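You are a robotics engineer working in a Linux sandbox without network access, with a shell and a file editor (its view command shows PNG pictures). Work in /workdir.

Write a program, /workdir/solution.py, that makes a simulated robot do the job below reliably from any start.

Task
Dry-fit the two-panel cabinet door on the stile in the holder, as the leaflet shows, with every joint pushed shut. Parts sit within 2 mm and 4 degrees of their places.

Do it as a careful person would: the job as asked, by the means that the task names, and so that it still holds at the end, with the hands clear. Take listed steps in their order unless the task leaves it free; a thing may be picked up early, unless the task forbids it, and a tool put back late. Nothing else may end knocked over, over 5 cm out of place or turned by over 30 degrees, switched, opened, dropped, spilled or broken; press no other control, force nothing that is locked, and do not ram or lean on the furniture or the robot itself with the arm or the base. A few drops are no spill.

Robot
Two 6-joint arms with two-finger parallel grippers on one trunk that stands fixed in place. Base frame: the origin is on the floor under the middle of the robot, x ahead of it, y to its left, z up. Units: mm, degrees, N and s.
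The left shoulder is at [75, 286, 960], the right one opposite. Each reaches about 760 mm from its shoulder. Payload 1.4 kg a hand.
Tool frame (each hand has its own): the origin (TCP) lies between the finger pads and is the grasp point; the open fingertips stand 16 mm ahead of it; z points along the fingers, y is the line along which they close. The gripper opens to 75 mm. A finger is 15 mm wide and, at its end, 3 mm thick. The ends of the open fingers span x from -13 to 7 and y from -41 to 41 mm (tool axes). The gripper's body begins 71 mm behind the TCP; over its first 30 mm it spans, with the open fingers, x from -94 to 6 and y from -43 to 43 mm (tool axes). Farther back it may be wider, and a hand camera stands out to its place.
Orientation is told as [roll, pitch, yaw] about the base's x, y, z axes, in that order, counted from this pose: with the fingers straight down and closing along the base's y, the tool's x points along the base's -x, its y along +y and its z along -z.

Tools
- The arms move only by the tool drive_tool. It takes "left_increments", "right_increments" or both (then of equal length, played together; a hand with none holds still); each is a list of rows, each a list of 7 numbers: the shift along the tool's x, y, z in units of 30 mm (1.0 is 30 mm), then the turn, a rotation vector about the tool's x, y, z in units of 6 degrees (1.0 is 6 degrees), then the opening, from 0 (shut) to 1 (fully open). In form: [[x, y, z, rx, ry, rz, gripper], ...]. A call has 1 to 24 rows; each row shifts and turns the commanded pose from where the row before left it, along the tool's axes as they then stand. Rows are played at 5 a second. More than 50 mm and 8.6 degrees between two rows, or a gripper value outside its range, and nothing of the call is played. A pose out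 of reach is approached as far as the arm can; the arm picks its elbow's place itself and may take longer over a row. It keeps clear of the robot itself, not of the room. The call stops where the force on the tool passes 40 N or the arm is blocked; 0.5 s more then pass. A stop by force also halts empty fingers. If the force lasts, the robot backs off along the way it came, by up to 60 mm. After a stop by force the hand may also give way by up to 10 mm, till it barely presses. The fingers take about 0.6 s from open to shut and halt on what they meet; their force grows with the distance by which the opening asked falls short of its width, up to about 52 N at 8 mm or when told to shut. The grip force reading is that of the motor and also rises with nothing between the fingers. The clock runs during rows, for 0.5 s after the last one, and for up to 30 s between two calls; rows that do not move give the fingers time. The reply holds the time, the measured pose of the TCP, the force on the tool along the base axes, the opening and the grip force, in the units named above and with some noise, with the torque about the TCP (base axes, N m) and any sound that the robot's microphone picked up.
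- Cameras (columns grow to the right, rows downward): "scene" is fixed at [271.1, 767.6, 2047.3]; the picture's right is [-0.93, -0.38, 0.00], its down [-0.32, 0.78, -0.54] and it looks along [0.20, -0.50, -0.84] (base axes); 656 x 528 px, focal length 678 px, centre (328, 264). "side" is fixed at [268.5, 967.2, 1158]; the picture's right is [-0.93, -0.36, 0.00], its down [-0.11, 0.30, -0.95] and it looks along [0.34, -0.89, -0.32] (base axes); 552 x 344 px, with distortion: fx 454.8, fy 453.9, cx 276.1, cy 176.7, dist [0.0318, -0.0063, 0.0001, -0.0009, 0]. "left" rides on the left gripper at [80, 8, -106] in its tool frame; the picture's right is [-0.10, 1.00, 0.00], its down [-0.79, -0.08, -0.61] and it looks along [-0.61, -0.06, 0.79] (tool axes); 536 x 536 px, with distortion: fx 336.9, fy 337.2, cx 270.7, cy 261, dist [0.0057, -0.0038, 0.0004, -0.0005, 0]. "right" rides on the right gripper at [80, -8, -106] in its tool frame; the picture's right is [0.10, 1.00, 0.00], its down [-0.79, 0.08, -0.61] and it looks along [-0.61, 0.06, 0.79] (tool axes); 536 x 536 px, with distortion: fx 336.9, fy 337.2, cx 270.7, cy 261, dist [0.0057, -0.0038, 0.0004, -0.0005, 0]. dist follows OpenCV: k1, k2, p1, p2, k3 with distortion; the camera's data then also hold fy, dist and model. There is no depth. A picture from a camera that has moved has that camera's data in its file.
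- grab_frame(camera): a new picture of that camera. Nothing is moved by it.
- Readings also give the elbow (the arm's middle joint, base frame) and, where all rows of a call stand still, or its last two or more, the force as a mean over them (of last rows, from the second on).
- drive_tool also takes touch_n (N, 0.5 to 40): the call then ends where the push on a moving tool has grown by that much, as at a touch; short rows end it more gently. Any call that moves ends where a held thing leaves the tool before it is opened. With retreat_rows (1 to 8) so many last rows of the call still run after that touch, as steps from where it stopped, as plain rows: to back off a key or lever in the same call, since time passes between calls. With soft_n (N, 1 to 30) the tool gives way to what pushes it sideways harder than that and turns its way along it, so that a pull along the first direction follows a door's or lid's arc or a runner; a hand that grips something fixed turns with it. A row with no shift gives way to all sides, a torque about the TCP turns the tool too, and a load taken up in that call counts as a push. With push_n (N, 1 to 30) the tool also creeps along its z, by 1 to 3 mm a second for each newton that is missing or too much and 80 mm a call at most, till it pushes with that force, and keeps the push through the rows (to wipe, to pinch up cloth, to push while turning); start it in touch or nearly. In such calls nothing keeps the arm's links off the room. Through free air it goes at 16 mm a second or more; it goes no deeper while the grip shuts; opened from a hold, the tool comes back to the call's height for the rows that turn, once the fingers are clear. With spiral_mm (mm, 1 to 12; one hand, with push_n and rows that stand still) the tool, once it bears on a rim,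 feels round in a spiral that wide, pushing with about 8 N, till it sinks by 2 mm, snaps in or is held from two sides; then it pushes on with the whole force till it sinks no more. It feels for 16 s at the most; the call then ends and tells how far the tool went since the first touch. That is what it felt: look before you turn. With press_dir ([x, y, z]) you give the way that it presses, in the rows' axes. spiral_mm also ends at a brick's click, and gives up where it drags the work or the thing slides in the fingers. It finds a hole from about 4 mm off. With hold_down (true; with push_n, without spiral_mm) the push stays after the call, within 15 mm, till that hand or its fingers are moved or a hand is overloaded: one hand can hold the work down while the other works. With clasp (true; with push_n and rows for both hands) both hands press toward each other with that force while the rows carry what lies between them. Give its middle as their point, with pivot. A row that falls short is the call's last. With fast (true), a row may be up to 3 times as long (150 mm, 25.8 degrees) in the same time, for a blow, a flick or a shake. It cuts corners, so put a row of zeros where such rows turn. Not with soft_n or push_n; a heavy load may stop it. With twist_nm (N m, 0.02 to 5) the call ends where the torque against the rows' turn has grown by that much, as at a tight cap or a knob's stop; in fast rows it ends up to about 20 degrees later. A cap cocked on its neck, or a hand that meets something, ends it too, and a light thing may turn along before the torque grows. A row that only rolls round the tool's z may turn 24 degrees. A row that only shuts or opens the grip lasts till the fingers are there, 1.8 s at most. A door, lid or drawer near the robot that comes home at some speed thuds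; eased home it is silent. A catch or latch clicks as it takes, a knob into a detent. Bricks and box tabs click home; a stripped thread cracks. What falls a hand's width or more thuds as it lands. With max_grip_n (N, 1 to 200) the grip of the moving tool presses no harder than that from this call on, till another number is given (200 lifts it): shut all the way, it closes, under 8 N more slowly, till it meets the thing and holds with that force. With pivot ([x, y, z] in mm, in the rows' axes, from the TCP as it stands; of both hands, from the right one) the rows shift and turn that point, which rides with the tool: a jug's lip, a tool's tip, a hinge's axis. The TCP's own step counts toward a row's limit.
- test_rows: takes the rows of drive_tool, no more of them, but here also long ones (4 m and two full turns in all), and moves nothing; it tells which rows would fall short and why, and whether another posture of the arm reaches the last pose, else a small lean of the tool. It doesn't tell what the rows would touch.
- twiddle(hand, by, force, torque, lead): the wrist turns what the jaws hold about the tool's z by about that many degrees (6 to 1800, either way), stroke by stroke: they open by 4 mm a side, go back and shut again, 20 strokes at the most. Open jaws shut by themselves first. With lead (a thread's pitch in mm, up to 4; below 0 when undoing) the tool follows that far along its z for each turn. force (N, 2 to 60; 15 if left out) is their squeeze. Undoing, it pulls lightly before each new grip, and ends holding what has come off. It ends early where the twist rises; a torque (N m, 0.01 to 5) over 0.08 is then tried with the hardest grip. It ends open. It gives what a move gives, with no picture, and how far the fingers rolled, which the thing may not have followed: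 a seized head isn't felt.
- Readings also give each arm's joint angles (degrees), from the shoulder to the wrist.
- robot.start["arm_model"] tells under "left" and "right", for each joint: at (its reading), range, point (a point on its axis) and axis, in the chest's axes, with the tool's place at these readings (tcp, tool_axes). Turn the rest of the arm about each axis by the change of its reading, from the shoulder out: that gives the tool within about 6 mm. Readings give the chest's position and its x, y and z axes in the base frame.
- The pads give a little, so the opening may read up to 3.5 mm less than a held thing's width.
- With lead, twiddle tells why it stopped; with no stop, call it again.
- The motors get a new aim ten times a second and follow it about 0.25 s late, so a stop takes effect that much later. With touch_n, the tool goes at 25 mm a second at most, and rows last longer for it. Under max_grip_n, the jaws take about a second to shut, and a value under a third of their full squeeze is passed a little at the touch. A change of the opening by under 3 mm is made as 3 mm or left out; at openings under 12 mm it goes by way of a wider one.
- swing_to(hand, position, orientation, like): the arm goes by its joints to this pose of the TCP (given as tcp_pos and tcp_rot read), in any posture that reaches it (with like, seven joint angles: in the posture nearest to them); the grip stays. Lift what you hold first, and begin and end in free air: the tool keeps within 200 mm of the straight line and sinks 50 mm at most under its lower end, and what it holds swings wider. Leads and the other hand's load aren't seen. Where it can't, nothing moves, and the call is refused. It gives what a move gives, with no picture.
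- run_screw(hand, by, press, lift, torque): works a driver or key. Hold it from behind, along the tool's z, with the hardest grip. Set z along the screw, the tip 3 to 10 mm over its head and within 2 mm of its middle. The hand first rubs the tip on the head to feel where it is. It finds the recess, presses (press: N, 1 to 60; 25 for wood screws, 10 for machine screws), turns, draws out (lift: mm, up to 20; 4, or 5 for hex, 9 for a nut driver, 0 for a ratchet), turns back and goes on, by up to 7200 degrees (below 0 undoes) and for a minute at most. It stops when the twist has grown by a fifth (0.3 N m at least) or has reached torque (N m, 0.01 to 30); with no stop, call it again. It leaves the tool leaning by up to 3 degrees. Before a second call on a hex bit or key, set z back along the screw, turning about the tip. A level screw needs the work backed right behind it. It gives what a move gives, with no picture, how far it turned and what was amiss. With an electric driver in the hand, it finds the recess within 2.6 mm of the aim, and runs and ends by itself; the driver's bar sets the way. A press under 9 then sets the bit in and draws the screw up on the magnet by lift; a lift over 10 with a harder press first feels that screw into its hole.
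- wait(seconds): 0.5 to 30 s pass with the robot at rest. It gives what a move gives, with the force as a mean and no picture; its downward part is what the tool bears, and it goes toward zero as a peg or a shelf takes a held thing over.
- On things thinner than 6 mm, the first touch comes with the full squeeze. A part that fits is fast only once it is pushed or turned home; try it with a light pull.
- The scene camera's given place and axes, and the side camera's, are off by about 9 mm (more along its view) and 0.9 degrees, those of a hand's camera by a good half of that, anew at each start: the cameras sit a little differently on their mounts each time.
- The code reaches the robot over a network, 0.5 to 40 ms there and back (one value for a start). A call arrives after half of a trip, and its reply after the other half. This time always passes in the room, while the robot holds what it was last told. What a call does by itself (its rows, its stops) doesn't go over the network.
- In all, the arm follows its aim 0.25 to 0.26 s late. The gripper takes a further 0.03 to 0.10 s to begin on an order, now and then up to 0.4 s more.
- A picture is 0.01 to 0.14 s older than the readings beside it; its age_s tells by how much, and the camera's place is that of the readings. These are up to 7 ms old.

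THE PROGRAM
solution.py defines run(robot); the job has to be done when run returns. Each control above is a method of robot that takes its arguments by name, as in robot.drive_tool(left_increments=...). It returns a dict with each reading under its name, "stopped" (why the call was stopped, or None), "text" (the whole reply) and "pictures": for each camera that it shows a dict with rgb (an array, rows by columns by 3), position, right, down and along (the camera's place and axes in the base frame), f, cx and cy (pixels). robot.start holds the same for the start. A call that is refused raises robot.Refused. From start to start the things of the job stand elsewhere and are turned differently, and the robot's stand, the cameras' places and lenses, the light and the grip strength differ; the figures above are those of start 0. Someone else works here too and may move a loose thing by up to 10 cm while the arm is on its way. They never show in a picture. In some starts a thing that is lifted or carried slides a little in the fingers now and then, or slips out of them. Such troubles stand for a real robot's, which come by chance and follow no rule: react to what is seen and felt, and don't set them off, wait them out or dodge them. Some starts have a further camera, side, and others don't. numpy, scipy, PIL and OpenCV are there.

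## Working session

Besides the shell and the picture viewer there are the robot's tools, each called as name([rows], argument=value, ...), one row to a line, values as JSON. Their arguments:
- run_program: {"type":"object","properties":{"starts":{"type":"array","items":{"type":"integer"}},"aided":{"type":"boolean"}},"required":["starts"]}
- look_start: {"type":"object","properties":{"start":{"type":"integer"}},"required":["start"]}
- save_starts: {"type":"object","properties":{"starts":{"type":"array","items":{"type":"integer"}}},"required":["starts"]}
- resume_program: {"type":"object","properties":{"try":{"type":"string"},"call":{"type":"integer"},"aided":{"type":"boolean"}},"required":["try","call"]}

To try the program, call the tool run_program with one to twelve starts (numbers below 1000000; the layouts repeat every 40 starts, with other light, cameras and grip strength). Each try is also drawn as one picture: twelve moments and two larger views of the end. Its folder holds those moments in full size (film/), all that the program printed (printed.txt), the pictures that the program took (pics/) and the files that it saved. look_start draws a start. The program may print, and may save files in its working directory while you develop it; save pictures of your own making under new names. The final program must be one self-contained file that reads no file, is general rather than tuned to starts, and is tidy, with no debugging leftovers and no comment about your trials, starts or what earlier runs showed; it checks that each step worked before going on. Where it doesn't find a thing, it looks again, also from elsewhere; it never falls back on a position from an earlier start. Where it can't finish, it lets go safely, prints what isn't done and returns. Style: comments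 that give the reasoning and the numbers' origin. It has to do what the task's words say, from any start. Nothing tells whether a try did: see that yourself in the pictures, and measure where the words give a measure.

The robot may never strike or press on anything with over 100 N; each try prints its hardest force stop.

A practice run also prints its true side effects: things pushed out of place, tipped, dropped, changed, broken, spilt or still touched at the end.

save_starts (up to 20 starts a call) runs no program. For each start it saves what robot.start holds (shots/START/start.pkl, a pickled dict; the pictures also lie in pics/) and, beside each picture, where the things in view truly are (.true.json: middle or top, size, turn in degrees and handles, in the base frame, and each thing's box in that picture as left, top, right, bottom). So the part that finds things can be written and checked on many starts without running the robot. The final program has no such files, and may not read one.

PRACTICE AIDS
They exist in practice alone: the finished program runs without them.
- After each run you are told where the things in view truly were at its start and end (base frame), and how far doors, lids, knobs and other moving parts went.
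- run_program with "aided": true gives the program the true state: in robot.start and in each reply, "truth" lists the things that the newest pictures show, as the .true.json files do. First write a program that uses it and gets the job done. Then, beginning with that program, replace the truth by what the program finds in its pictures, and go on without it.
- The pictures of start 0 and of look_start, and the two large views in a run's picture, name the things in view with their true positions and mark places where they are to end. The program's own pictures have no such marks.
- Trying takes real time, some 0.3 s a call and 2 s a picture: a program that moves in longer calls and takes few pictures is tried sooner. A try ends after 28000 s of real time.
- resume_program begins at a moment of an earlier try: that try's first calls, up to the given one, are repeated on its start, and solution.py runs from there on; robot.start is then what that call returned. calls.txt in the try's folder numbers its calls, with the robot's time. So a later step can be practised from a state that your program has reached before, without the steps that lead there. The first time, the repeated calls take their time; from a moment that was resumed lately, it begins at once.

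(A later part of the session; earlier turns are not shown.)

```bash
cd /workdir; cat src/j_fitting.py
```

```text
# ---------------------------------------------------------------------------
# Putting a part into its seat, and pushing it home
# ---------------------------------------------------------------------------

SHUT = 0.9                              # a joint with a smaller gap (mm) is taken as shut
NEARLY = 1.4                            # the last pushes on the upper stile shut such a gap below
FORCES = (18, 27, 35, 41)               # push fits take up to about 25 N; the robot stops at 40
FLANK = np.array([5.4, 0, 2])           # on the straight side of the shut fingers
# What the pictures cannot resolve is searched for, a little way along and across the door.
SEARCH = ((0, 0), (0, 0), (0, 1.5), (0, -1.5), (1.5, 0), (-1.5, 0))
FEELING = (0, 2.2, -2.2, 4.4, -4.4)     # a groove catches a panel's edge from 1.9 mm off
DAB = 7.5                               # how far a panel is set in: its bevel takes 4 mm


class NoGroove(Setback):
    """A panel's corner has not found its groove."""


def look_at_joint(cell, freedom, least=0.42):
    """Both hand cameras look, so that neither has to judge a distance along its line of sight."""
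    standing = cell.door and cell.door[0] not in freedom.members
    return cell.locate(cell.arms, [freedom] + (cell.rocking() if standing else []), 16, least)


def lower_edge(arm, way):
    """The two ends of the held part's lower edge, in the tool's frame."""
    half, up = way.seat.kind.shape.half, np.sign(way.seat.T[2, 2])
    return apply(inv(way.flip @ arm.grasp), [(s * half[0], 0, -half[2] * up) for s in (-1, 1)])


def line_up(cell, arm, way, offset):
    """Brings the part's lower edge to just above where it goes in."""
    seat = way.seat
    beyond = seat.kind.shape.half[1] * 0.65 if seat.wedge else 0
    for height in (7, 4, 4, 4, 4):
        views = look_at_joint(cell, cell.in_jaws(arm))
        if height == 7 and seat.kind.lopsided and groove_contrast(cell, views, arm.held) < -0.06:
            arm.grasp = TWIST @ arm.grasp
            arm.carry()
            raise Setback(f"the {arm.held.name} has its groove on the other side")
        goal = shift(*offset) @ way.tool(arm.grasp, seat.entry + height, way.tilt, beyond)
        ends = lower_edge(arm, way)
        off = apply(arm.tool(), ends) - apply(goal, ends)
        say('line', height, off.ravel())
        if height == 4 and norm(off[:, :2]).max() < 1.0 and np.abs(off[:, 2]).max() < 3:
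            return
        arm.settle(goal, 0.8, points=ends)


def entered(cell, arm, seat, depth, within=8):
    """Looks whether the held part is so deep in its seat at both ends; beside it, it is 13 mm off."""
    look_at_joint(cell, cell.in_jaws(arm))
    misses = seat.misses(arm.held.T)
    say('entered', misses.ravel(), arm.force, np.array([cell.lean(r) for r in seat.rails]))
    return misses[:, 2].max() < seat.entry - depth and np.abs(misses[:, :2]).max() < within


def swinging(heights, amplitude):
    """Steps down through the heights, to and fro along the door, and ends in the middle."""
    return shift(0, amplitude * (-1) ** np.arange(len(heights)) * (heights > heights[-1]), heights)


def plug_in(cell, arm, way, offset):
    """Lowers a part onto its tapered tenons; tells whether it went past their tips."""
    seat, part = way.seat, arm.held
    goal = shift(*offset) @ way.tool(arm.grasp, seat.entry - 3, 0)
    arm.move(goal, speed=3)
    say('down', seat.misses(part.T).ravel(), arm.force)
    if seat.misses(part.T)[:, 2].max() > seat.entry - 3.5:
        if len(seat.joints) > 1:        # pressed harder it would only tilt, so it is rubbed on
            path = shift(np.sin(2 * np.arange(9))) @ swinging(np.linspace(2, 0, 9), np.linspace(2, 5.5, 9))
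            arm.through(list(arm.solve(path @ goal)[0]), 4, force=-1.5 * Z)
            say('rubbed', seat.misses(part.T).ravel(), arm.force)
        else:
            arm.shove(4, 6, sway=sway(seat))
    return entered(cell, arm, seat, 2)


def feel_for_groove(arm, corner, dabs, free):
    """Dabs a corner of the held panel down at one place after the other, until it sinks in."""
    for above, below in dabs:
        arm.settle(above, 0.9, 3, [corner], free)
        say('above', (apply(arm.tool(), corner) - apply(above, corner)))
        for force in (0, 1.2):          # on its bevel it needs a little push
            arm.move(below, speed=3, force=-force * Z, point=corner)
            sunk = DAB + (apply(below, corner) - apply(arm.tool(), corner))[2]
            say('dab', force, (apply(arm.tool(), corner) - apply(below, corner)), arm.force)
            if not 1.2 < sunk < 4.5:
                break
        if sunk > 3:
            return below
        arm.move(above, speed=4)
    raise NoGroove


def corners_in(cell, arm, way, offset):
    """Sets a panel's corners into their grooves one after the other, as each rail sways by itself."""
    ends, level = lower_edge(arm, way), shift(*offset) @ way.tool(arm.grasp, way.seat.entry, way.lean)
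    choices = []
    for (first, second), cant in itertools.product((ends, ends[::-1]), (7, 4.5, 0)):
        low = apply(level, first)
        along = unit(apply(level, second) - low)
        canted = tipped(level, np.cross(along, Z), cant, low)
        cost = strain(arm, shift(z=[[4], [-DAB]]) @ canted, arm.width, cell.obstacles(arm.held))[0]
        choices.append((min(cost, 2) - cant / 7, first, second, low, along, canted))
    _, first, second, low, along, canted = min(choices, key=lambda choice: choice[0])
    say('cant', np.array([c[0] for c in choices]))
    # Each corner comes down a little inward, clear of the floor of its groove, and along the
    # panel's lean, so that its face clears the groove's near wall.
    slope = min(way.lean / 24, 0.9) * np.array([0.5, 1.5])
    sunk = feel_for_groove(arm, first, [shift(*1.8 * along) @ shift(across + slope, 0, [4, -DAB]) @ canted
                                        for across in FEELING], True)
    motion = shift(*-2.8 * along) @ sunk @ inv(canted)
    feel_for_groove(arm, second, [
        tipped(motion @ np.array([canted, level]), np.cross(along, X),
               (across + slope - slope[1])[:, None] / 121 / DEG, apply(motion, low))
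        for across in FEELING], False)


def sink_in(cell, arm, way):
    """Sets a panel deeper into its grooves' mouth, so that it cannot jump out when it is let go.

    It binds the sooner, the more it leans against the rails. So these are drawn along toward the
    robot, and it is righted as far as the arm reaches.
    """
    seat, drawn = way.seat, min(way.lean, 4.5)
    for lean in np.linspace(drawn, way.lean, 10):
        depth = min(4.5 + 0.9 / np.tan(max(lean - drawn, 1) * DEG), 14)     # bevel, and 0.9 mm of play
        goal = shift(-120 * drawn * DEG, 0, 14 - depth) @ way.tool(arm.grasp, seat.entry - 14, lean)
        if arm.solve(goal)[1] > 5:
            break
    arm.move(goal, speed=2, force=-0.7 * Z)
    for rail in seat.rails:
        cell.set_lean(rail, drawn)
    if inside := entered(cell, arm, seat, 4 - way.lean / 15, 7):
        way.hold = seat.misses(arm.held.T)[:, 2].max()
    say('sunk in', lean, depth, way.hold, log6(inv(goal) @ arm.tool()))
    return inside


def slide_in(cell, arm, way, offset):
    """Lowers a panel past its bevel into both grooves, and then on as far as the hand can go."""
    seat = way.seat
    try:
        corners_in(cell, arm, way, offset)
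    except (NoGroove, NoWay):
        return False
    if not entered(cell, arm, seat, 4 - way.lean / 15, 5):
        return False
    if way.hold > seat.entry - 14:
        return sink_in(cell, arm, way)
    for heights in np.split(np.linspace(seat.entry - 14, way.hold, 10), [2, 4]):
        arm.through([arm.solve(way.tool(arm.grasp, height, 0))[0] for height in heights], 8)
        say('slid', seat.misses(arm.held.T).ravel(), arm.force)
        height = seat.misses(arm.held.T)[:, 2].max()
        if height > heights[-1] + 8:    # the hand cants it; let go, it goes on by itself
            way.hold = min(height, seat.entry - 7.5)
            arm.move(way.tool(arm.grasp, way.hold, 0), speed=3)
            return entered(cell, arm, seat, 4, 5)
    return True


def stand_up(cell, arm, way):
    """Rights a part that leans in the mouth of its seat, so that it slides home.

    For that the jaws open to a loose fork: it need not be in line with the part, so it gets farther.
    """
    part, upright = arm.held, shift(z=way.hold) @ way.tool(arm.grasp, 0, -1)
    angles, near_tip = np.arange(0, 41, 5), apply(upright, 16 * Z) - X * arm.gripped / 2
    forks = 5 + arm.gripped * np.cos(angles * DEG) + (part.kind.way_out(arm.grasp) - 10) * np.sin(angles * DEG)
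    goals = (tipped(upright, unit(np.cross(upright[:3, 2], X)), angles[:, None], near_tip)
             @ shift(y=(forks - arm.gripped) / 2 * np.sign(upright[0, 1])))
    best = np.argmax(np.minimum(arm.solve(goals)[1], 10))
    arm.relax()
    arm.held, part.T = None, shift(z=way.hold) @ way.seat.upright @ way.flip
    arm.jaws(forks[best])
    arm.move(goals[best], speed=3)
    for rail in way.seat.rails:
        cell.set_lean(rail, 0)
    say('stood up', angles[best], forks[best], log6(inv(goals[best]) @ arm.tool()), arm.solve(goals[best])[1])


def release(cell, arm, way):
    """A panel drops out of the way by itself; from other parts the hand draws back.

    The arm first stops bearing the weight, or a finger under the part would lever it up again.
    """
    part = arm.held
    if part.shape is PANEL and way.hold > way.seat.entry - 20:
        stand_up(cell, arm, way)
    else:
        arm.held = None
        arm.relax()
    if part.shape is PANEL:
        arm.jaws(50)
    else:
        draw_back(arm, part)


def wedge_in(cell, arm, way, offset):
    """Sets the tilted stile's foot into the holder, draws it against the blocks and rights it.

    The arm is too soft to press by overshooting, so it is told the forces: down, and to the side.
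    """
    seat, ends = way.seat, lower_edge(arm, way)

    def go(stages, down, aside):
        path, _ = arm.solve(np.array([shift(*offset) @ way.tool(arm.grasp, seat.entry - depth, tilt, beyond)
                                      for depth, tilt, beyond in stages]))
        arm.through(list(path), 8, force=aside * way.toward - down * Z, point=ends.mean(0))
        say('wedge', np.array(stages[-1]), seat.misses(arm.held.T).ravel(), arm.force, arm.width)

    go([(2, way.tilt, 0.65 * seat.kind.shape.half[1])], 1, 0)
    go([(3, way.tilt, 0)], 2, 3)
    go([(4, tilt, 0) for tilt in np.linspace(way.tilt, way.lean, 4)], 1, 1.5)
    depth = min(seat.entry - way.hold, 10)
    go([(7, way.lean, 0), (depth, way.lean, 0)], *(1.5, 1) if way.lean else (0, 0))
    if not entered(cell, arm, seat, 3, 5):
        return False
    # The end blocks are lower than those at the sides, and leave a millimetre of play.
    offset = offset * Y
    arm.settle(shift(*offset) @ way.tool(arm.grasp, seat.entry - depth, way.lean), 0.7, points=ends,
               free=False)
    if way.lean:                        # let go with both lower edges in, it rights itself
        return True
    go([(15, 0, 0), (21, 0, 0)], 0, 0)
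    if not entered(cell, arm, seat, 16, 5):
        return False
    go([(seat.entry, 0, 0)], 0, 0)
    return True


def sway(seat):
    """How much a push may swing across the door: a fraction of a newton tips the rails."""
    return 0.25 if seat.rails else 1.0


def coaxing(seat, part):
    """The sideways force that frees a loose fit: toward its lower end, and against its tilt."""
    ends, up = seat.misses(part.T)[:, 2], part.T[:3, 2] * np.sign(part.T[2, 2])
    force = seat.T[:3, 0] * np.clip((ends[0] - ends[1]) / 2, -4, 4) - X * np.clip(40 * up[0], -3, 3)
    return 0 * Z if seat.joints or seat.rails else force


def push_home(cell, arm, way):
    """Pushes a gripped part down to where it is to be let go, unless it slides in the jaws."""
    seat, part, grasp = way.seat, arm.held, arm.grasp
    for count, force in enumerate(seat.pushes):
        gap = seat.misses(part.T)[:, 2].max() - way.hold
        if gap < SHUT + count / 2 or norm(log6(inv(grasp) @ arm.grasp)[:3]) > 3.5:
            break
        arm.shove(min(gap, 14), force, aside=coaxing(seat, part), sway=sway(seat))
        say('push', force, seat.misses(part.T).ravel(), arm.force, 'give %.1f' % arm.give(arm.q))
        look_at_joint(cell, cell.in_jaws(arm, 3))
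        say('   seen', seat.misses(part.T).ravel(), log6(inv(grasp) @ arm.grasp), np.array([cell.lean(r) for r in seat.rails]))
    # A rail can swivel on its tenon; it is left square, for the panels' sake. Others are left upright.
    if seat.rails and abs(cell.lean(seat.rails[0])) > 1.5:
        arm.move(seat.upright @ inv(seat.T) @ arm.tool(), speed=3)
    askew = log6(inv(seat.T @ way.flip) @ part.T)[5] * part.T[2, 2]
    if abs(askew) > 1.2 and part.name == "rail":
        arm.move(about(part.T[:3, 3], rz(-askew)) @ arm.tool(), speed=3)
        say('square', askew, log6(inv(seat.T @ way.flip) @ part.T))


def in_seat(seat, part, mm):
    """A part in its seat can slide up and down, rock a little, and has some play."""
    half = seat.kind.shape.half
    foot = part.T @ shift(z=(10 - half[2]) * np.sign(part.T[2, 2]))
    rock = min(1.5, mm / half[0] / DEG)
    return Freedom([part], foot, [0.5, 0.3, mm, 1.0, rock, min(1.0, 0.3 / half[0] / DEG)])


def viewpoints(cell, part):
    """Moves one hand's camera after the other, for as long as a part is not seen well enough."""
    yield
    for arm in cell.arms:
        with contextlib.suppress(Setback):
            cell.watch(arm, apply(part.T, part.shape.vertices) + 3 * Z, fresh=[arm.q])
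            yield


def follow_down(cell, way, part):
    """Finds a loose-fitting part that was let go: it may have slid home, part way, or not at all."""
    seat, perched = way.seat, part.T
    for _ in viewpoints(cell, part):
        part.T, results = seat.T @ way.flip, []         # there it would hide the most of the door
        views = [cell.view(arm) for arm in cell.arms]
        cell.look(cell.arms, cell.rocking() if cell.door else (), 24, views, widths=(1, 2, 4))
        for height in (None, *np.arange(0, seat.misses(perched)[:, 2].max() + 4, 8)):
            part.T = perched if height is None else seat.T @ shift(z=height) @ way.flip
            fit = Fit(views, [part], cell.bodies, [in_space(part, 3, 4) if height is None
                                                   else in_seat(seat, part, 3)], 12)
            results.append((fit.evidence([part]) * (0.9 if height is None else 1), part.T))
        evidence, part.T = max(results, key=lambda result: result[0])
        say('followed', np.array([e for e, _ in results]), seat.misses(part.T).ravel())
        if evidence > 0:
            return
        part.T = perched
    cell.lose(part)
    raise Setback(f"the {part.name} is gone from its seat")


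def give_up_on(cell, seat, part):
    """A part that sticks, or is perched on its seat, has to come out again."""
    cell.door[:] = [other for other in cell.door if other is not part]
    part.jammed = max(seat.entry + 12 - seat.misses(part.T)[:, 2].min(), 12)
    raise Setback(f"the {seat.name} has not gone into its seat")


def fit_part(cell, plan, part):
    arm, way, seat = plan.arm, plan.way, plan.way.seat
    half = seat.kind.shape.half
    mouth = seat.T[:3, 3] + Z * (seat.entry - half[2])
    cell.attend(arm, [way.tool(arm.grasp, seat.entry + 16, way.tilt), way.tool(arm.grasp, way.hold, way.lean)],
                mouth + corners((-half[0], 0, 3), (half[0], 0, 25)) @ cell.holder.T[:3, :3].T,
                part.shape is PANEL)
    insert = plug_in if seat.joints else wedge_in if seat.wedge else slide_in
    for along, across in SEARCH:
        offset = cell.holder.T[:3, :3] @ (along, across, 0)
        line_up(cell, arm, way, offset)
        above = arm.tool()
        if insert(cell, arm, way, offset):
            break
        arm.move(shift(z=above[2, 3] - arm.tool()[2, 3] + 3) @ arm.tool())
    else:
        raise Setback(f"the {part.name} does not go in")
    if not way.lean:
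        with contextlib.suppress(Setback):
            push_home(cell, arm, way)
    release(cell, arm, way)
    part.examined = True
    if not seat.joints:
        follow_down(cell, way, part)
        if seat.flip(part) is None:
            give_up_on(cell, seat, part)
    cell.seat(seat, part, way.flip)


def lowest_tip(R):
    """The point of the shut fingertips that bears when the hand is so turned.

    It is set a little short, as the tips' end holds better on a narrow top than their flank.
    """
    tip = corners((-4.5, -2.5, 16), (3.5, 2.5, 16))
    low = np.exp(-(R @ tip.T)[..., 2, :] / 0.5)
    return (low / low.sum(-1, keepdims=True)) @ tip


def press_pose(cell, arm, seat, point, force):
    """The cheapest way to set the shut fingers on a point, and the tool's point that bears."""
    part = seat.part
    heading, pitch, roll = grid(range(-90, 91, 15), [*range(0, 76, 6), 90], range(-90, 91, 30))
    level = pitch == 90
    R = rz(heading) @ ry(-pitch) @ DOWN @ rz((roll - heading) * ~level)
    bearing = np.where(level[:, None], FLANK, lowest_tip(R))
    T = pose(R, point - (R @ bearing[..., None])[..., 0])
    q, leeway = arm.solve(np.array([shift(z=14) @ T, shift(z=-8) @ T]))
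    # Closing across the door, the tips would be narrow enough to sink into a mortise.
    i = np.flatnonzero((leeway.min(0) > 8) & (np.abs(R[:, 0, 1]) < 0.75))
    gap = body_gap(arm.balls(q[1, i], 0), ARM_RADII, cell.obstacles(*cell.door))
    door = body_gap(arm.balls(q[0, i], 0), ARM_RADII, cell.door) - 10
    give = arm.give(q[1, i])
    # On a swaying, narrow edge only the level flank stays put, but it makes the arm very soft.
    skids = bool(seat.rails) * (part.shape.half[1] < 6 or force < 5) * 3 * np.abs(R[i, 0, 2])
    cost = np.full(len(T), np.inf)
    cost[i] = (np.where(level[i], 1.2, pitch[i] / 40 + skids) + np.abs(roll[i]) / 300 + give / 10
               + np.maximum(force - LONGEST_LEAD / give, 0) / 8
               + cramp(np.minimum(gap, 2 * door), leeway.min(0)[i]))
    best = cost.argmin()
    return cost[best], T[best], bearing[best]


def lowered(seat, part, x, by):
    """Where the part is if it has gone down at x; a long one then turns about its other end."""
    if len(seat.joints) < 2 or not x:
        return shift(z=-by) @ part.T
    return part.T @ about(-x * X, ry(by / (2 * x) / DEG * np.sign(part.T[2, 2])))


def press(cell, seat, x, forces):
    """Presses on a part's top at x along it, harder and harder, until that joint has gone down.

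    A door that leans is first drawn upright, by the friction of a light touch.
    """
    part = seat.part

    def spot(T=None):
        return apply(upward(part.T if T is None else T), (x, 0, part.shape.half[2]))

    def gap():
        return np.interp(x, part.shape.half[0] * np.array([-1, 1]), seat.misses(part.T)[:, 2])

    def look(mm):
        look_at_joint(cell, in_seat(seat, part, mm))
        part.T = seat.snap(part.T)

    def right_door():
        astray = (spot() - spot(seat.upright))[0]
        if seat.rails and abs(astray) > (4 if max(forces) > 1 else 1.5):
            arm.move(shift(-astray) @ arm.tool(), speed=3, force=-2 * Z, point=bearing)
            say('righted', astray)

    options = [(*press_pose(cell, arm, seat, spot(), np.median(forces)), arm) for arm in cell.arms]
    cost, T, bearing, arm = min(options, key=lambda option: option[0])
    if np.isinf(cost):
        raise NoWay("no hand reaches where the part has to be pressed")
    start, stroke = gap(), 7 if seat.joints else 30
    cell.shut(arm)
    cell.attend(arm, [shift(z=14) @ T, T], spot() + corners((0, -25, 2), (0, 25, 20)))
    for height in (6, 3):
        look(1.5)
        T[:3, 3] = spot() - T[:3, :3] @ bearing
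        arm.settle(shift(z=height) @ T, points=[bearing])
    arm.move(shift(z=-2) @ T, speed=3)
    for force in forces:
        right_door()
        before = apply(arm.tool(), bearing)[2]
        arm.shove(np.clip(gap(), 0, stroke), force, bearing, coaxing(seat, part), sway(seat))
        sunk = max(before - apply(arm.tool(), bearing)[2], 0)
        part.T = lowered(seat, part, x, np.clip(gap(), 0, sunk))
        look(1.5 + sunk / 2)
        astray = apply(arm.tool(), bearing) - spot()
        say('press', arm.name, x, force, 'give %.1f pitch %.0f sunk %.1f' % (arm.give(arm.q), angle_between(T[:3, 2], -Z), sunk), seat.misses(part.T).ravel(), astray, np.array([cell.lean(r) for r in seat.rails]))
        if gap() < max(SHUT, start - 7 if len(seat.joints) > 1 else 0) or norm(astray[:2]) > 7:
            break
    right_door()
    arm.retreat(shift(z=20) @ arm.tool())


def joggle(cell, seat):
    """Frees a panel, or the stile over it, that has caught on a groove's end or a tenon's tip.

    Pressing would only wedge it. It is pinched lightly, lifted, and let down swinging along the door.
    """
    part = seat.part
    options = [(*pick_options(cell, arm, part, 8), arm) for arm in cell.arms]
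    costs, approaches, arm = min(options, key=lambda option: option[0].min())
    if np.isinf(costs.min()):
        raise NoWay(f"no hand can pinch the {seat.name}")
    grasp, approach = part.kind.grasps[costs.argmin()], approaches[costs.argmin()]
    say('joggle', arm.name, '%.1f' % costs.min(), log6(grasp.T), vars(approach))

    def goal():
        return approach.pose(arm, part.T, grasp)

    arm.jaws(approach.opening(grasp.width))
    cell.attend(arm, [goal() @ shift(z=-grasp.approach), goal()],
                apply(upward(part.T), corners((-50, -20, 2), (50, 20, 20)) + part.shape.half * Z), True)
    close_in(cell, arm, goal, grasp.approach, lambda mm: [in_seat(seat, part, 2), *cell.rocking()])
    path = swinging(np.linspace(14, 0, 14), 3) @ seat.T @ inv(part.T) @ arm.tool()
    arm.jaws(0, PINCHING)
    say('pinched', arm.width)
    arm.move(path[0], speed=3, force=part.kind.weight * Z)
    say('raised', log6(inv(path[0]) @ arm.tool()), true(cell, part.name))
    arm.through(list(arm.solve(path[1:])[0]), 3, force=part.kind.weight * Z / 2)
    say('let down', log6(inv(path[-1]) @ arm.tool()), true(cell, part.name))
    part.T = seat.T @ shift(z=3 * seat.T[2, 2])
    arm.relax()
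    arm.jaws(approach.opening(grasp.width))
    arm.retreat(goal() @ shift(z=-grasp.approach))


def inspect(cell, seat):
    """Measures how far a part stands proud of its seat."""
    part, seen = seat.part, False
    for _ in viewpoints(cell, part):
        with contextlib.suppress(Setback):
            look_at_joint(cell, in_seat(seat, part, 2.5), 0.65 if part.shape is STILE else 0.5)
            say('seated', seat.name, seat.misses(part.T).ravel(), np.array([cell.lean(r) for r in seat.rails]))
            if seat.flip(part) is not None:
                gaps, part.T = seat.gaps(part.T), seat.snap(part.T)
                return gaps
            seen = True
    if seen:
        give_up_on(cell, seat, part)
    cell.lose(part)
    raise Setback(f"the {part.name} is not in its seat")


def drive_home(cell, seat):
    """Presses on a part until all its joints are shut, and leaves the door upright.

    Tells the widest gap that is left. A panel has 3 mm of room under the upper stile. That stile
    stands 150 mm above where the door leans from, so it may lean by about a degree only.
    """
    last = seat is cell.seats[-1]
    allowed = 2.5 if seat.kind is PANEL_KIND else SHUT if last else NEARLY
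    for count in range(12 if last else 3 if seat.wedge else 6):
        gaps = inspect(cell, seat)
        # A groove's end is a ledge 8.6 mm high, a tenon stands 19.5; all other joints here are loose.
        if len(seat.rails) > 1 and 4 < gaps.max() < (24 if last else 15) and count % 4 < 3:
            joggle(cell, seat)
        elif gaps.max() > allowed and not seat.joints:
            press(cell, seat, 0, (3, 5, 8))
        elif gaps.max() > allowed:
            # Pressed at an end, a stile may just see-saw about a tight joint in its middle.
            joint = 1 if last and count % 2 == 0 and gaps[1] > 2 else gaps.argmax()
            press(cell, seat, seat.joints[joint], FORCES)
        elif seat.rails and abs(np.mean([*map(cell.lean, seat.rails)])) > (1.0 if last else ASKEW):
            press(cell, seat, 0, [1])
        else:
            return gaps.max()
    return inspect(cell, seat).max()
```

```bash
cd /workdir; cat src/l_job.py src/h_plan.py
```

```text
# ---------------------------------------------------------------------------
# The job
# ---------------------------------------------------------------------------

ATTEMPTS = 10                           # at one seat


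def take_stock(cell):
    """What was taken for the holder counts as that only once a hand's camera has seen it."""
    if not (cell.left.sightings or cell.right.sightings):
        cell.missing = kit()
        find_holder(cell)
    survey(cell)


def choose(cell, seat):
    """The loose part that is to go into the seat."""
    parts = [body for body in cell.bodies if body.shape is seat.kind.shape and body not in cell.door]
    if not parts:
        raise Setback(f"there is nothing to make the {seat.name} of")
    if seat.kind is STILE_KIND:
        # A stile on or behind the holder must go first: later it could not be got at.
        return max(parts, key=lambda part: apply(part.T, STILE.vertices)[:, 0].max()
                   - 3 * body_gap(apply(part.T, STILE_KIND.balls), STILE_KIND.radii, [cell.holder],
                                  bench=False))
    # The hand's camera trails below it, so the parts nearest to the robot are in its way.
    started = [part for part in parts if part.jammed or seat.flip(part) is not None]
    return min(started or parts, key=lambda part: min(pick_cost(cell, part), 9) + part.T[0, 3] / 200)


def fill(cell, seat):
    """Goes on from whatever state the work is in, until the seat holds its part."""
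    for count in range(8):
        part = cell.left.held or cell.right.held
        if not part:
            survey(cell)
            part = choose(cell, seat)
            if (flip := seat.flip(part)) is not None:
                return cell.seat(seat, part, flip)
        elif not part.examined:
            check_grip(cell, cell.hand_with(part))
        awkward = 0 if cell.hand_with(part) else pick_cost(cell, part)
        with contextlib.suppress(NoWay):
            if part.shape is PANEL and part.carrier and awkward > 0.3 + 0.2 * count:
                bring_round(cell, part.carrier)
                continue
            if part.shape is STILE and not part.jammed and awkward > max(5 - cell.setbacks, 2) + count:
                draw_near(cell, part)
                continue
        for _ in range(3):              # the places for a hand-over are drawn at random
            if np.isfinite((plan := Plan(cell, part, seat)).cost):
                break
        else:
            if cell.hand_with(part):
                put_down(cell, cell.hand_with(part))
            raise Setback(f"no grasp gets the {part.name} into its seat")
        say('plan %.1f' % plan.cost, plan.arm.name, log6(plan.grasp.T), plan.approach and vars(plan.approach), plan.way and (-plan.way.lean * plan.way.toward[0], plan.way.hold))
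        if not cell.hand_with(part):
            take(cell, plan, part)
        elif plan.way:
            return fit_part(cell, plan, part)
        else:
            hand_over(cell, plan, part)
    raise Setback(f"the {part.name} keeps changing hands")


def regain(cell):
    """After a setback: notes what has slipped out, and gets the hands clear of what they are at."""
    for arm in cell.arms:
        arm.failures += 1
        if arm.slipped():
            cell.lose(arm.held)
            arm.held = None
        elif arm.held:
            arm.held.examined = False
    for arm in sorted(cell.arms, key=lambda arm: bool(arm.held)):
        with contextlib.suppress(Setback):
            arm.relax()
            if cell.gaps(arm, arm.q) < 8 and (arm.held or arm.width > 2):
                arm.jaws(0 if arm.held else max(arm.opening, arm.width + 12))
            for _ in range(4):
                if cell.gaps(arm, arm.q) < 8:
                    arm.move(shift(z=25) @ arm.tool() if arm.held else arm.tool() @ shift(z=-25))
    for arm in cell.arms:
        with contextlib.suppress(Setback):
            if not arm.held:
                cell.park(arm)


def persist(cell, step, attempts=ATTEMPTS):
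    for cell.setbacks in range(attempts):
        try:
            return step()
        except Setback as setback:
            print(f"setback: {setback}")
            say('SETBACK', setback)
            regain(cell)
            if cell.setbacks == attempts - 1:
                raise


def complete(cell, seat):
    say('=====', seat.name)
    if seat in cell.open_seats():
        fill(cell, seat)
    # What stays just a little proud is pushed home by the parts above.
    if drive_home(cell, seat) > 4 and not seat.joints:
        give_up_on(cell, seat, seat.part)


def finish(cell):
    """If the upper stile is at its height over the lower one, all joints between them are shut."""
    top = cell.seats[-1]
    complete(cell, top)
    if inspect(cell, top).max() > 1.5 * SHUT:
        raise Setback("the joints do not shut")


def run(robot):
    cell = Cell(robot)
    try:
        for arm in cell.arms:
            arm.anchor()
        persist(cell, functools.partial(take_stock, cell), 4)
        for seat in cell.seats:
            persist(cell, functools.partial(complete, cell, seat))
        persist(cell, functools.partial(finish, cell))
        print("The door is together.")
    except Setback:
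        print("not done:", ", ".join(seat.name for seat in cell.open_seats()) or "the last joints")
    for arm in cell.arms:
        with contextlib.suppress(Setback):
            if arm.held:
                persist(cell, functools.partial(put_down, cell, arm), 3)
    try:
        persist(cell, functools.partial(put_back, cell), 4)
    except Setback:
        print("not done: the panels' stand is not back in its place")
    for arm in cell.arms:
        with contextlib.suppress(Setback):
            cell.park(arm)


# ---------------------------------------------------------------------------
# Planning: which hand grips a part how, and whether it has to change hands on its way
# ---------------------------------------------------------------------------

HANDOVER = 1.0                          # costs are counted in hand-overs


def cramp(gap, leeway, fine=False):
    """What it costs to work close to things, or close to the arm's limits."""
    return np.where((gap > 0.5) & (leeway > 1), 0.7 * np.clip(1 - gap / 8, 0, 1)
                    + (1.8 if fine else 0.6) * np.clip(1 - leeway / 35, 0, 1) ** 2, np.inf)


def strain(arm, poses, opening, things):
    """What it costs the arm to take up each of a few poses in turn, for a stack of such choices."""
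    q, leeway = arm.solve(poses)
    leeway, gap = leeway.min(0), np.zeros(leeway.shape[1:])
    gap[leeway > 1] = body_gap(arm.balls(q[:, leeway > 1], opening), ARM_RADII, things).min(0)
    return cramp(gap, leeway)


class Approach:
    """How a hand comes to a part, with the jaws `spare` mm wider than that.

    Where it does not reach otherwise it leans toward the robot, or is turned about the vertical
    by a `slant`; the part is then brought into line by being gripped and lifted.
    """

    def __init__(self, lean=0, slant=0, spare=20):
        self.lean, self.slant, self.spare = lean, slant, spare
        self.cost = (lean / 25) ** 2 + abs(slant) / 8 + (slant / 20) ** 2 + max(20 - spare, 0) / 10

    def opening(self, width):
        return np.minimum(width + self.spare, OPEN)

    def pose(self, arm, place, grasp):
        """Where the jaws shut on a part at a place; a tip that would dig into the bench is raised."""
        T = place @ grasp.T
        across = unit(T[..., :3, 1] * (1, 1, 0))
        outward = np.sign((across * (T[..., :3, 3] - (60, 300 * arm.side, 0))).sum(-1, keepdims=True))
        T = tipped(tipped(T, np.cross(across * outward, Z), self.lean), Z, self.slant)
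        lowest = tip_height(T) - np.abs(T[..., 2, 1]) * (self.opening(grasp.width) / 2 + 3.2)
        return shift(z=np.maximum(TABLE + 1.5 - lowest, 0) * bool(self.lean)) @ T


def tip_height(T):
    """Of the lower corner of a fingertip, midway between the jaws."""
    return apply(T, np.array([(-6, 0, 16), (5, 0, 16)]))[..., 2].min(-1)


IN_LINE = [Approach()]
LEANING = [Approach(lean, 0, 20 + lean / 2) for lean in (10, 20, 30, 40, 47)]
SKEWED = [Approach(lean, slant, spare + abs(slant) / 2) for lean, spare in ((7, 10), (13, 11), (13, 16), (30, 35))
          for slant in (0, -8, 8, -16, 16, -25, 25)]


def pick_options(cell, arm, part, lift=None, grasps=None):
    """The cost of each grasp for taking the part from where it rests, and the approach it needs."""
    grasps, top = grasps or part.kind.grasps, apply(part.T, part.shape.vertices)[:, 2].max()
    best, approaches = np.full(len(grasps.T), np.inf), np.full(len(grasps.T), None)
    others = LEANING if part.jammed or part in cell.door else (LEANING + SKEWED) * (part.kind is STILE_KIND)
    lift = lift or max(part.kind.lift, part.jammed)
    for approach in IN_LINE + others:
        if approach.cost > best.min() + 2:
            continue
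        T = approach.pose(arm, part.T, grasps)
        q, leeway = arm.solve(np.array([T, T @ shift(z=-grasps.approach / 2),
                                        T @ shift(z=-grasps.approach), shift(z=lift) @ T]))
        leeway, cost = leeway.min(0), grasps.cost + approach.cost
        overlap = top - tip_height(T) - np.abs(T[:, 2, 1]) * grasps.width / 2       # of the upper pad
        i = np.flatnonzero((leeway > 1) & (cost < best) & (overlap > 4))
        balls = arm.balls(q[:3, i], approach.opening(grasps.width[i]))
        cost = cost[i] + cramp(body_gap(balls, ARM_RADII, cell.obstacles()).min(0), leeway[i])
        approaches[i[cost < best[i]]] = approach
        best[i] = np.minimum(best[i], cost)
    return best, approaches


def pick_cost(cell, part):
    return min(pick_options(cell, arm, part)[0].min() for arm in cell.arms)


class Fitting:
    """One way to put a part into its seat: turned by a flip, and leaning to the robot or from it."""

    def __init__(self, seat, flip, lean, hold):
        self.seat, self.flip, self.lean, self.hold = seat, flip, abs(lean), hold
        self.toward = X if lean < 0 else -X     # where it leans
        self.tilt = max(self.lean, seat.wedge)  # as it arrives

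    def tool(self, grasp, height, tilt, beyond=0.0):
        """The tool's pose with the part above its seat, tilted about its foot.

        The foot is the edge that is then lowest; it is `beyond` mm off its side of the seat.
        """
        seat, half = self.seat, self.seat.kind.shape.half
        # Deep in its seat, the part takes the rails along.
        T = seat.upright if seat.rails and height < seat.entry - 8 else seat.T
        axis, up = T[:3, 0] * np.sign(T[1, 0]) * self.toward[0], upward(T)[:3, 2]
        away = np.cross(up, axis)
        T = pose(EYE, up * height + away * beyond) @ T
        return tipped(T @ self.flip @ grasp, axis, tilt, T[:3, 3] - up * half[2] - away * half[1])


def seat_options(cell, arm, part, seat, grasps):
    """The cost of each grasp for fitting the part, and the way that it would be fitted."""
    best, ways = np.full(len(grasps.T), np.inf), np.full(len(grasps.T), None)
    things = cell.obstacles(part)
    # Let go with a finger under its middle, a stile on its tenons tips, and one end jumps off.
    seesaw = (len(seat.joints) > 1) * (grasps.width > 30) * ramp(np.abs(apply(grasps.T, PINCH)[:, 0]), 58, 40)
    for (lean, hold, extra), flip in itertools.product(seat.ways, part.kind.flips):
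        way = Fitting(seat, flip, lean, hold)
        cost = grasps.cost + extra + seesaw
        i = np.flatnonzero(cost < best)
        G = grasps.T[i]
        last = way.tool(G, hold, way.lean)
        back = grasps.back[i] * (part.shape is not PANEL)       # a panel drops out of the way
        q, leeway = arm.solve(np.array([last, last @ shift(z=-back), way.tool(G, seat.entry - 2, way.lean),
                                        way.tool(G, seat.entry + 10, way.tilt)]))
        leeway = leeway.min(0) - 3
        i, q, leeway = i[leeway > 1], q[:, leeway > 1], leeway[leeway > 1]
        gap = body_gap(arm.balls(q, grasps.width[i] + 6), ARM_RADII, things).min(0)
        cost = cost[i] + cramp(gap, leeway, True) + bool(seat.joints) * arm.give(q[0]) / 25
        ways[i[cost < best[i]]] = way
        best[i] = np.minimum(best[i], cost)
    return best, ways


class Meetings:
    """Random poses of a part in the air over the bench, where both hands may reach it."""

    def __init__(self, cell, part):
        self.cell, self.part, count = cell, part, 700
        x = max(cell.holder.T[0, 3] - 150, 390)
        self.T = pose(Rotation.random(count, random_state=cell.rng).as_matrix(),
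                      cell.rng.uniform((x - 30, -70, 860), (x + 40, 70, 1080), (count, 3)))

    def reached(self, arm, grasps):
        return arm.solve(self.T @ grasps.T[:, None])[1] > 20

    def costs(self, giver, given, taken):
        """For every pair of a grasp of the giver and one of the other hand."""
        chances = self.reached(giver, given) @ self.reached(giver.other, taken).T.astype(float)
        cost = np.full(chances.shape, np.inf)
        holding = hand_centres(given.T, given.width + 6)
        taking = hand_centres(taken.T, taken.width + 14)
        for i, row in enumerate(chances):
            j = np.flatnonzero(row > 1)
            gap = ball_gap(holding[i], HAND_BALLS[:, 3], taking[j], HAND_BALLS[:, 3])
            cost[i, j] = np.where(gap > 4, HANDOVER + 1 / row[j] + np.clip(1 - gap / 16, 0, 1),
                                  np.inf)
        return cost

    def best(self, giver, given, taken):
        """The part's pose at which one pair of grasps has the most room, or None."""
        taker, kind, things = giver.other, self.part.kind, self.cell.obstacles(self.part)
        (a, a_leeway), (b, b_leeway) = (
            arm.solve(self.T @ G.T @ shift(z=np.linspace(0, -G.approach, 3))[:, None])
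            for arm, G in ((giver, given), (taker, taken)))
        leeway = np.minimum(a_leeway, b_leeway).min(0)
        i = np.flatnonzero(leeway > 8)
        a, b = giver.balls(a[:, i], given.width + 8), taker.balls(b[:, i], taken.width + 14)
        part, arms = apply(self.T[i], kind.balls), slice(len(HAND_BALLS), None)
        room = np.minimum.reduce([
            body_gap(a, ARM_RADII, things).min(0), body_gap(b, ARM_RADII, things).min(0),
            body_gap(part, kind.radii, things),
            *(ball_gap(p[0][:, arms], ARM_RADII[arms], q[0], ARM_RADII) for p, q in ((a, b), (b, a))),
            *(ball_gap(p[0][:, arms], ARM_RADII[arms], part, kind.radii) for p in (a, b))])
        hands = np.minimum(ball_gap(a[0], ARM_RADII, b, ARM_RADII),
                           ball_gap(a, ARM_RADII, b[0], ARM_RADII)).min(0)
        cost = self.T[i, 2, 3] / 200 - np.minimum(room, 45) / 30 - np.minimum(leeway[i], 50) / 50
        cost[(room < 18) | (hands < 2)] = np.inf
        return self.T[i[cost.argmin()]] if np.isfinite(cost).any() else None


def cheapest(cost, count):
    index = np.argsort(cost)[:count]
    return index[np.isfinite(cost[index])]


class Plan:
    """The cheapest chain of grasps from where a part is into its seat; only its start is kept.

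    `arm` has the part by `grasp`, or takes it so after an `approach`. It then fits it in the `way`
    given, or else passes it on at the pose `meeting` to the other hand's grasp `taken`.
    """

    def __init__(self, cell, part, seat):
        self.part, grasps, self.cost = part, part.kind.grasps[:], np.inf
        # What has failed is not just repeated: each setback makes the choice more random.
        grasps.cost = grasps.cost + cell.rng.uniform(0, 0.2 * min(cell.setbacks, 6), len(grasps.cost))
        self.way = self.meeting = None
        ends = {arm: seat_options(cell, arm, part, seat, grasps) for arm in cell.arms}
        holder = cell.hand_with(part)
        if holder:
            held = Grasps(holder.grasp[None], np.array([holder.width]),
                          np.array([0.5 * max(holder.failures - 1, 0)]), part.kind.way_out(holder.grasp[None]))
            starts = {holder: (held, np.zeros(1), [None])}
        else:
            starts = {arm: (grasps, *pick_options(cell, arm, part)) for arm in cell.arms}
        for arm, (first, cost, approaches) in starts.items():
            end, ways = seat_options(cell, arm, part, seat, first) if holder else ends[arm]
            i = np.argmin(cost + end)
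            if cost[i] + end[i] < self.cost:
                self.cost, self.way = cost[i] + end[i], ways[i]
                self.arm, self.grasp, self.approach = arm, first[i], approaches[i]
        meetings = Meetings(cell, part)
        for twice, (arm, (first, cost, approaches)) in itertools.product((0, 1), starts.items()):
            end = ends[arm if twice else arm.other][0]
            if cost.min() + end.min() + (1 + twice) * HANDOVER >= self.cost:
                continue
            i, k = cheapest(cost, 12 if twice else 36), cheapest(end, 16 if twice else 48)
            if twice:
                j = np.arange(len(grasps.T))
                back = meetings.costs(arm, grasps[k], grasps).T + end[k]
            else:
                j, back = k, end[k, None]
            there = cost[i, None] + meetings.costs(arm, first[i], grasps[j]) + grasps.cost[j]
            for _ in range(25):
                total = there + back.min(1)
                a, b = np.unravel_index(total.argmin(), total.shape)
                c = back[b].argmin()
                if total[a, b] >= self.cost:
                    break
                if twice and meetings.best(arm.other, grasps[j[b]], grasps[k[c]]) is None:
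                    back[b, c] = np.inf
                elif (meeting := meetings.best(arm, first[i[a]], grasps[j[b]])) is None:
                    there[a, b] = np.inf
                else:
                    self.cost, self.way, self.meeting = total[a, b], None, meeting
                    self.arm, self.grasp, self.approach = arm, first[i[a]], approaches[i[a]]
                    self.taken = grasps[j[b]]
```

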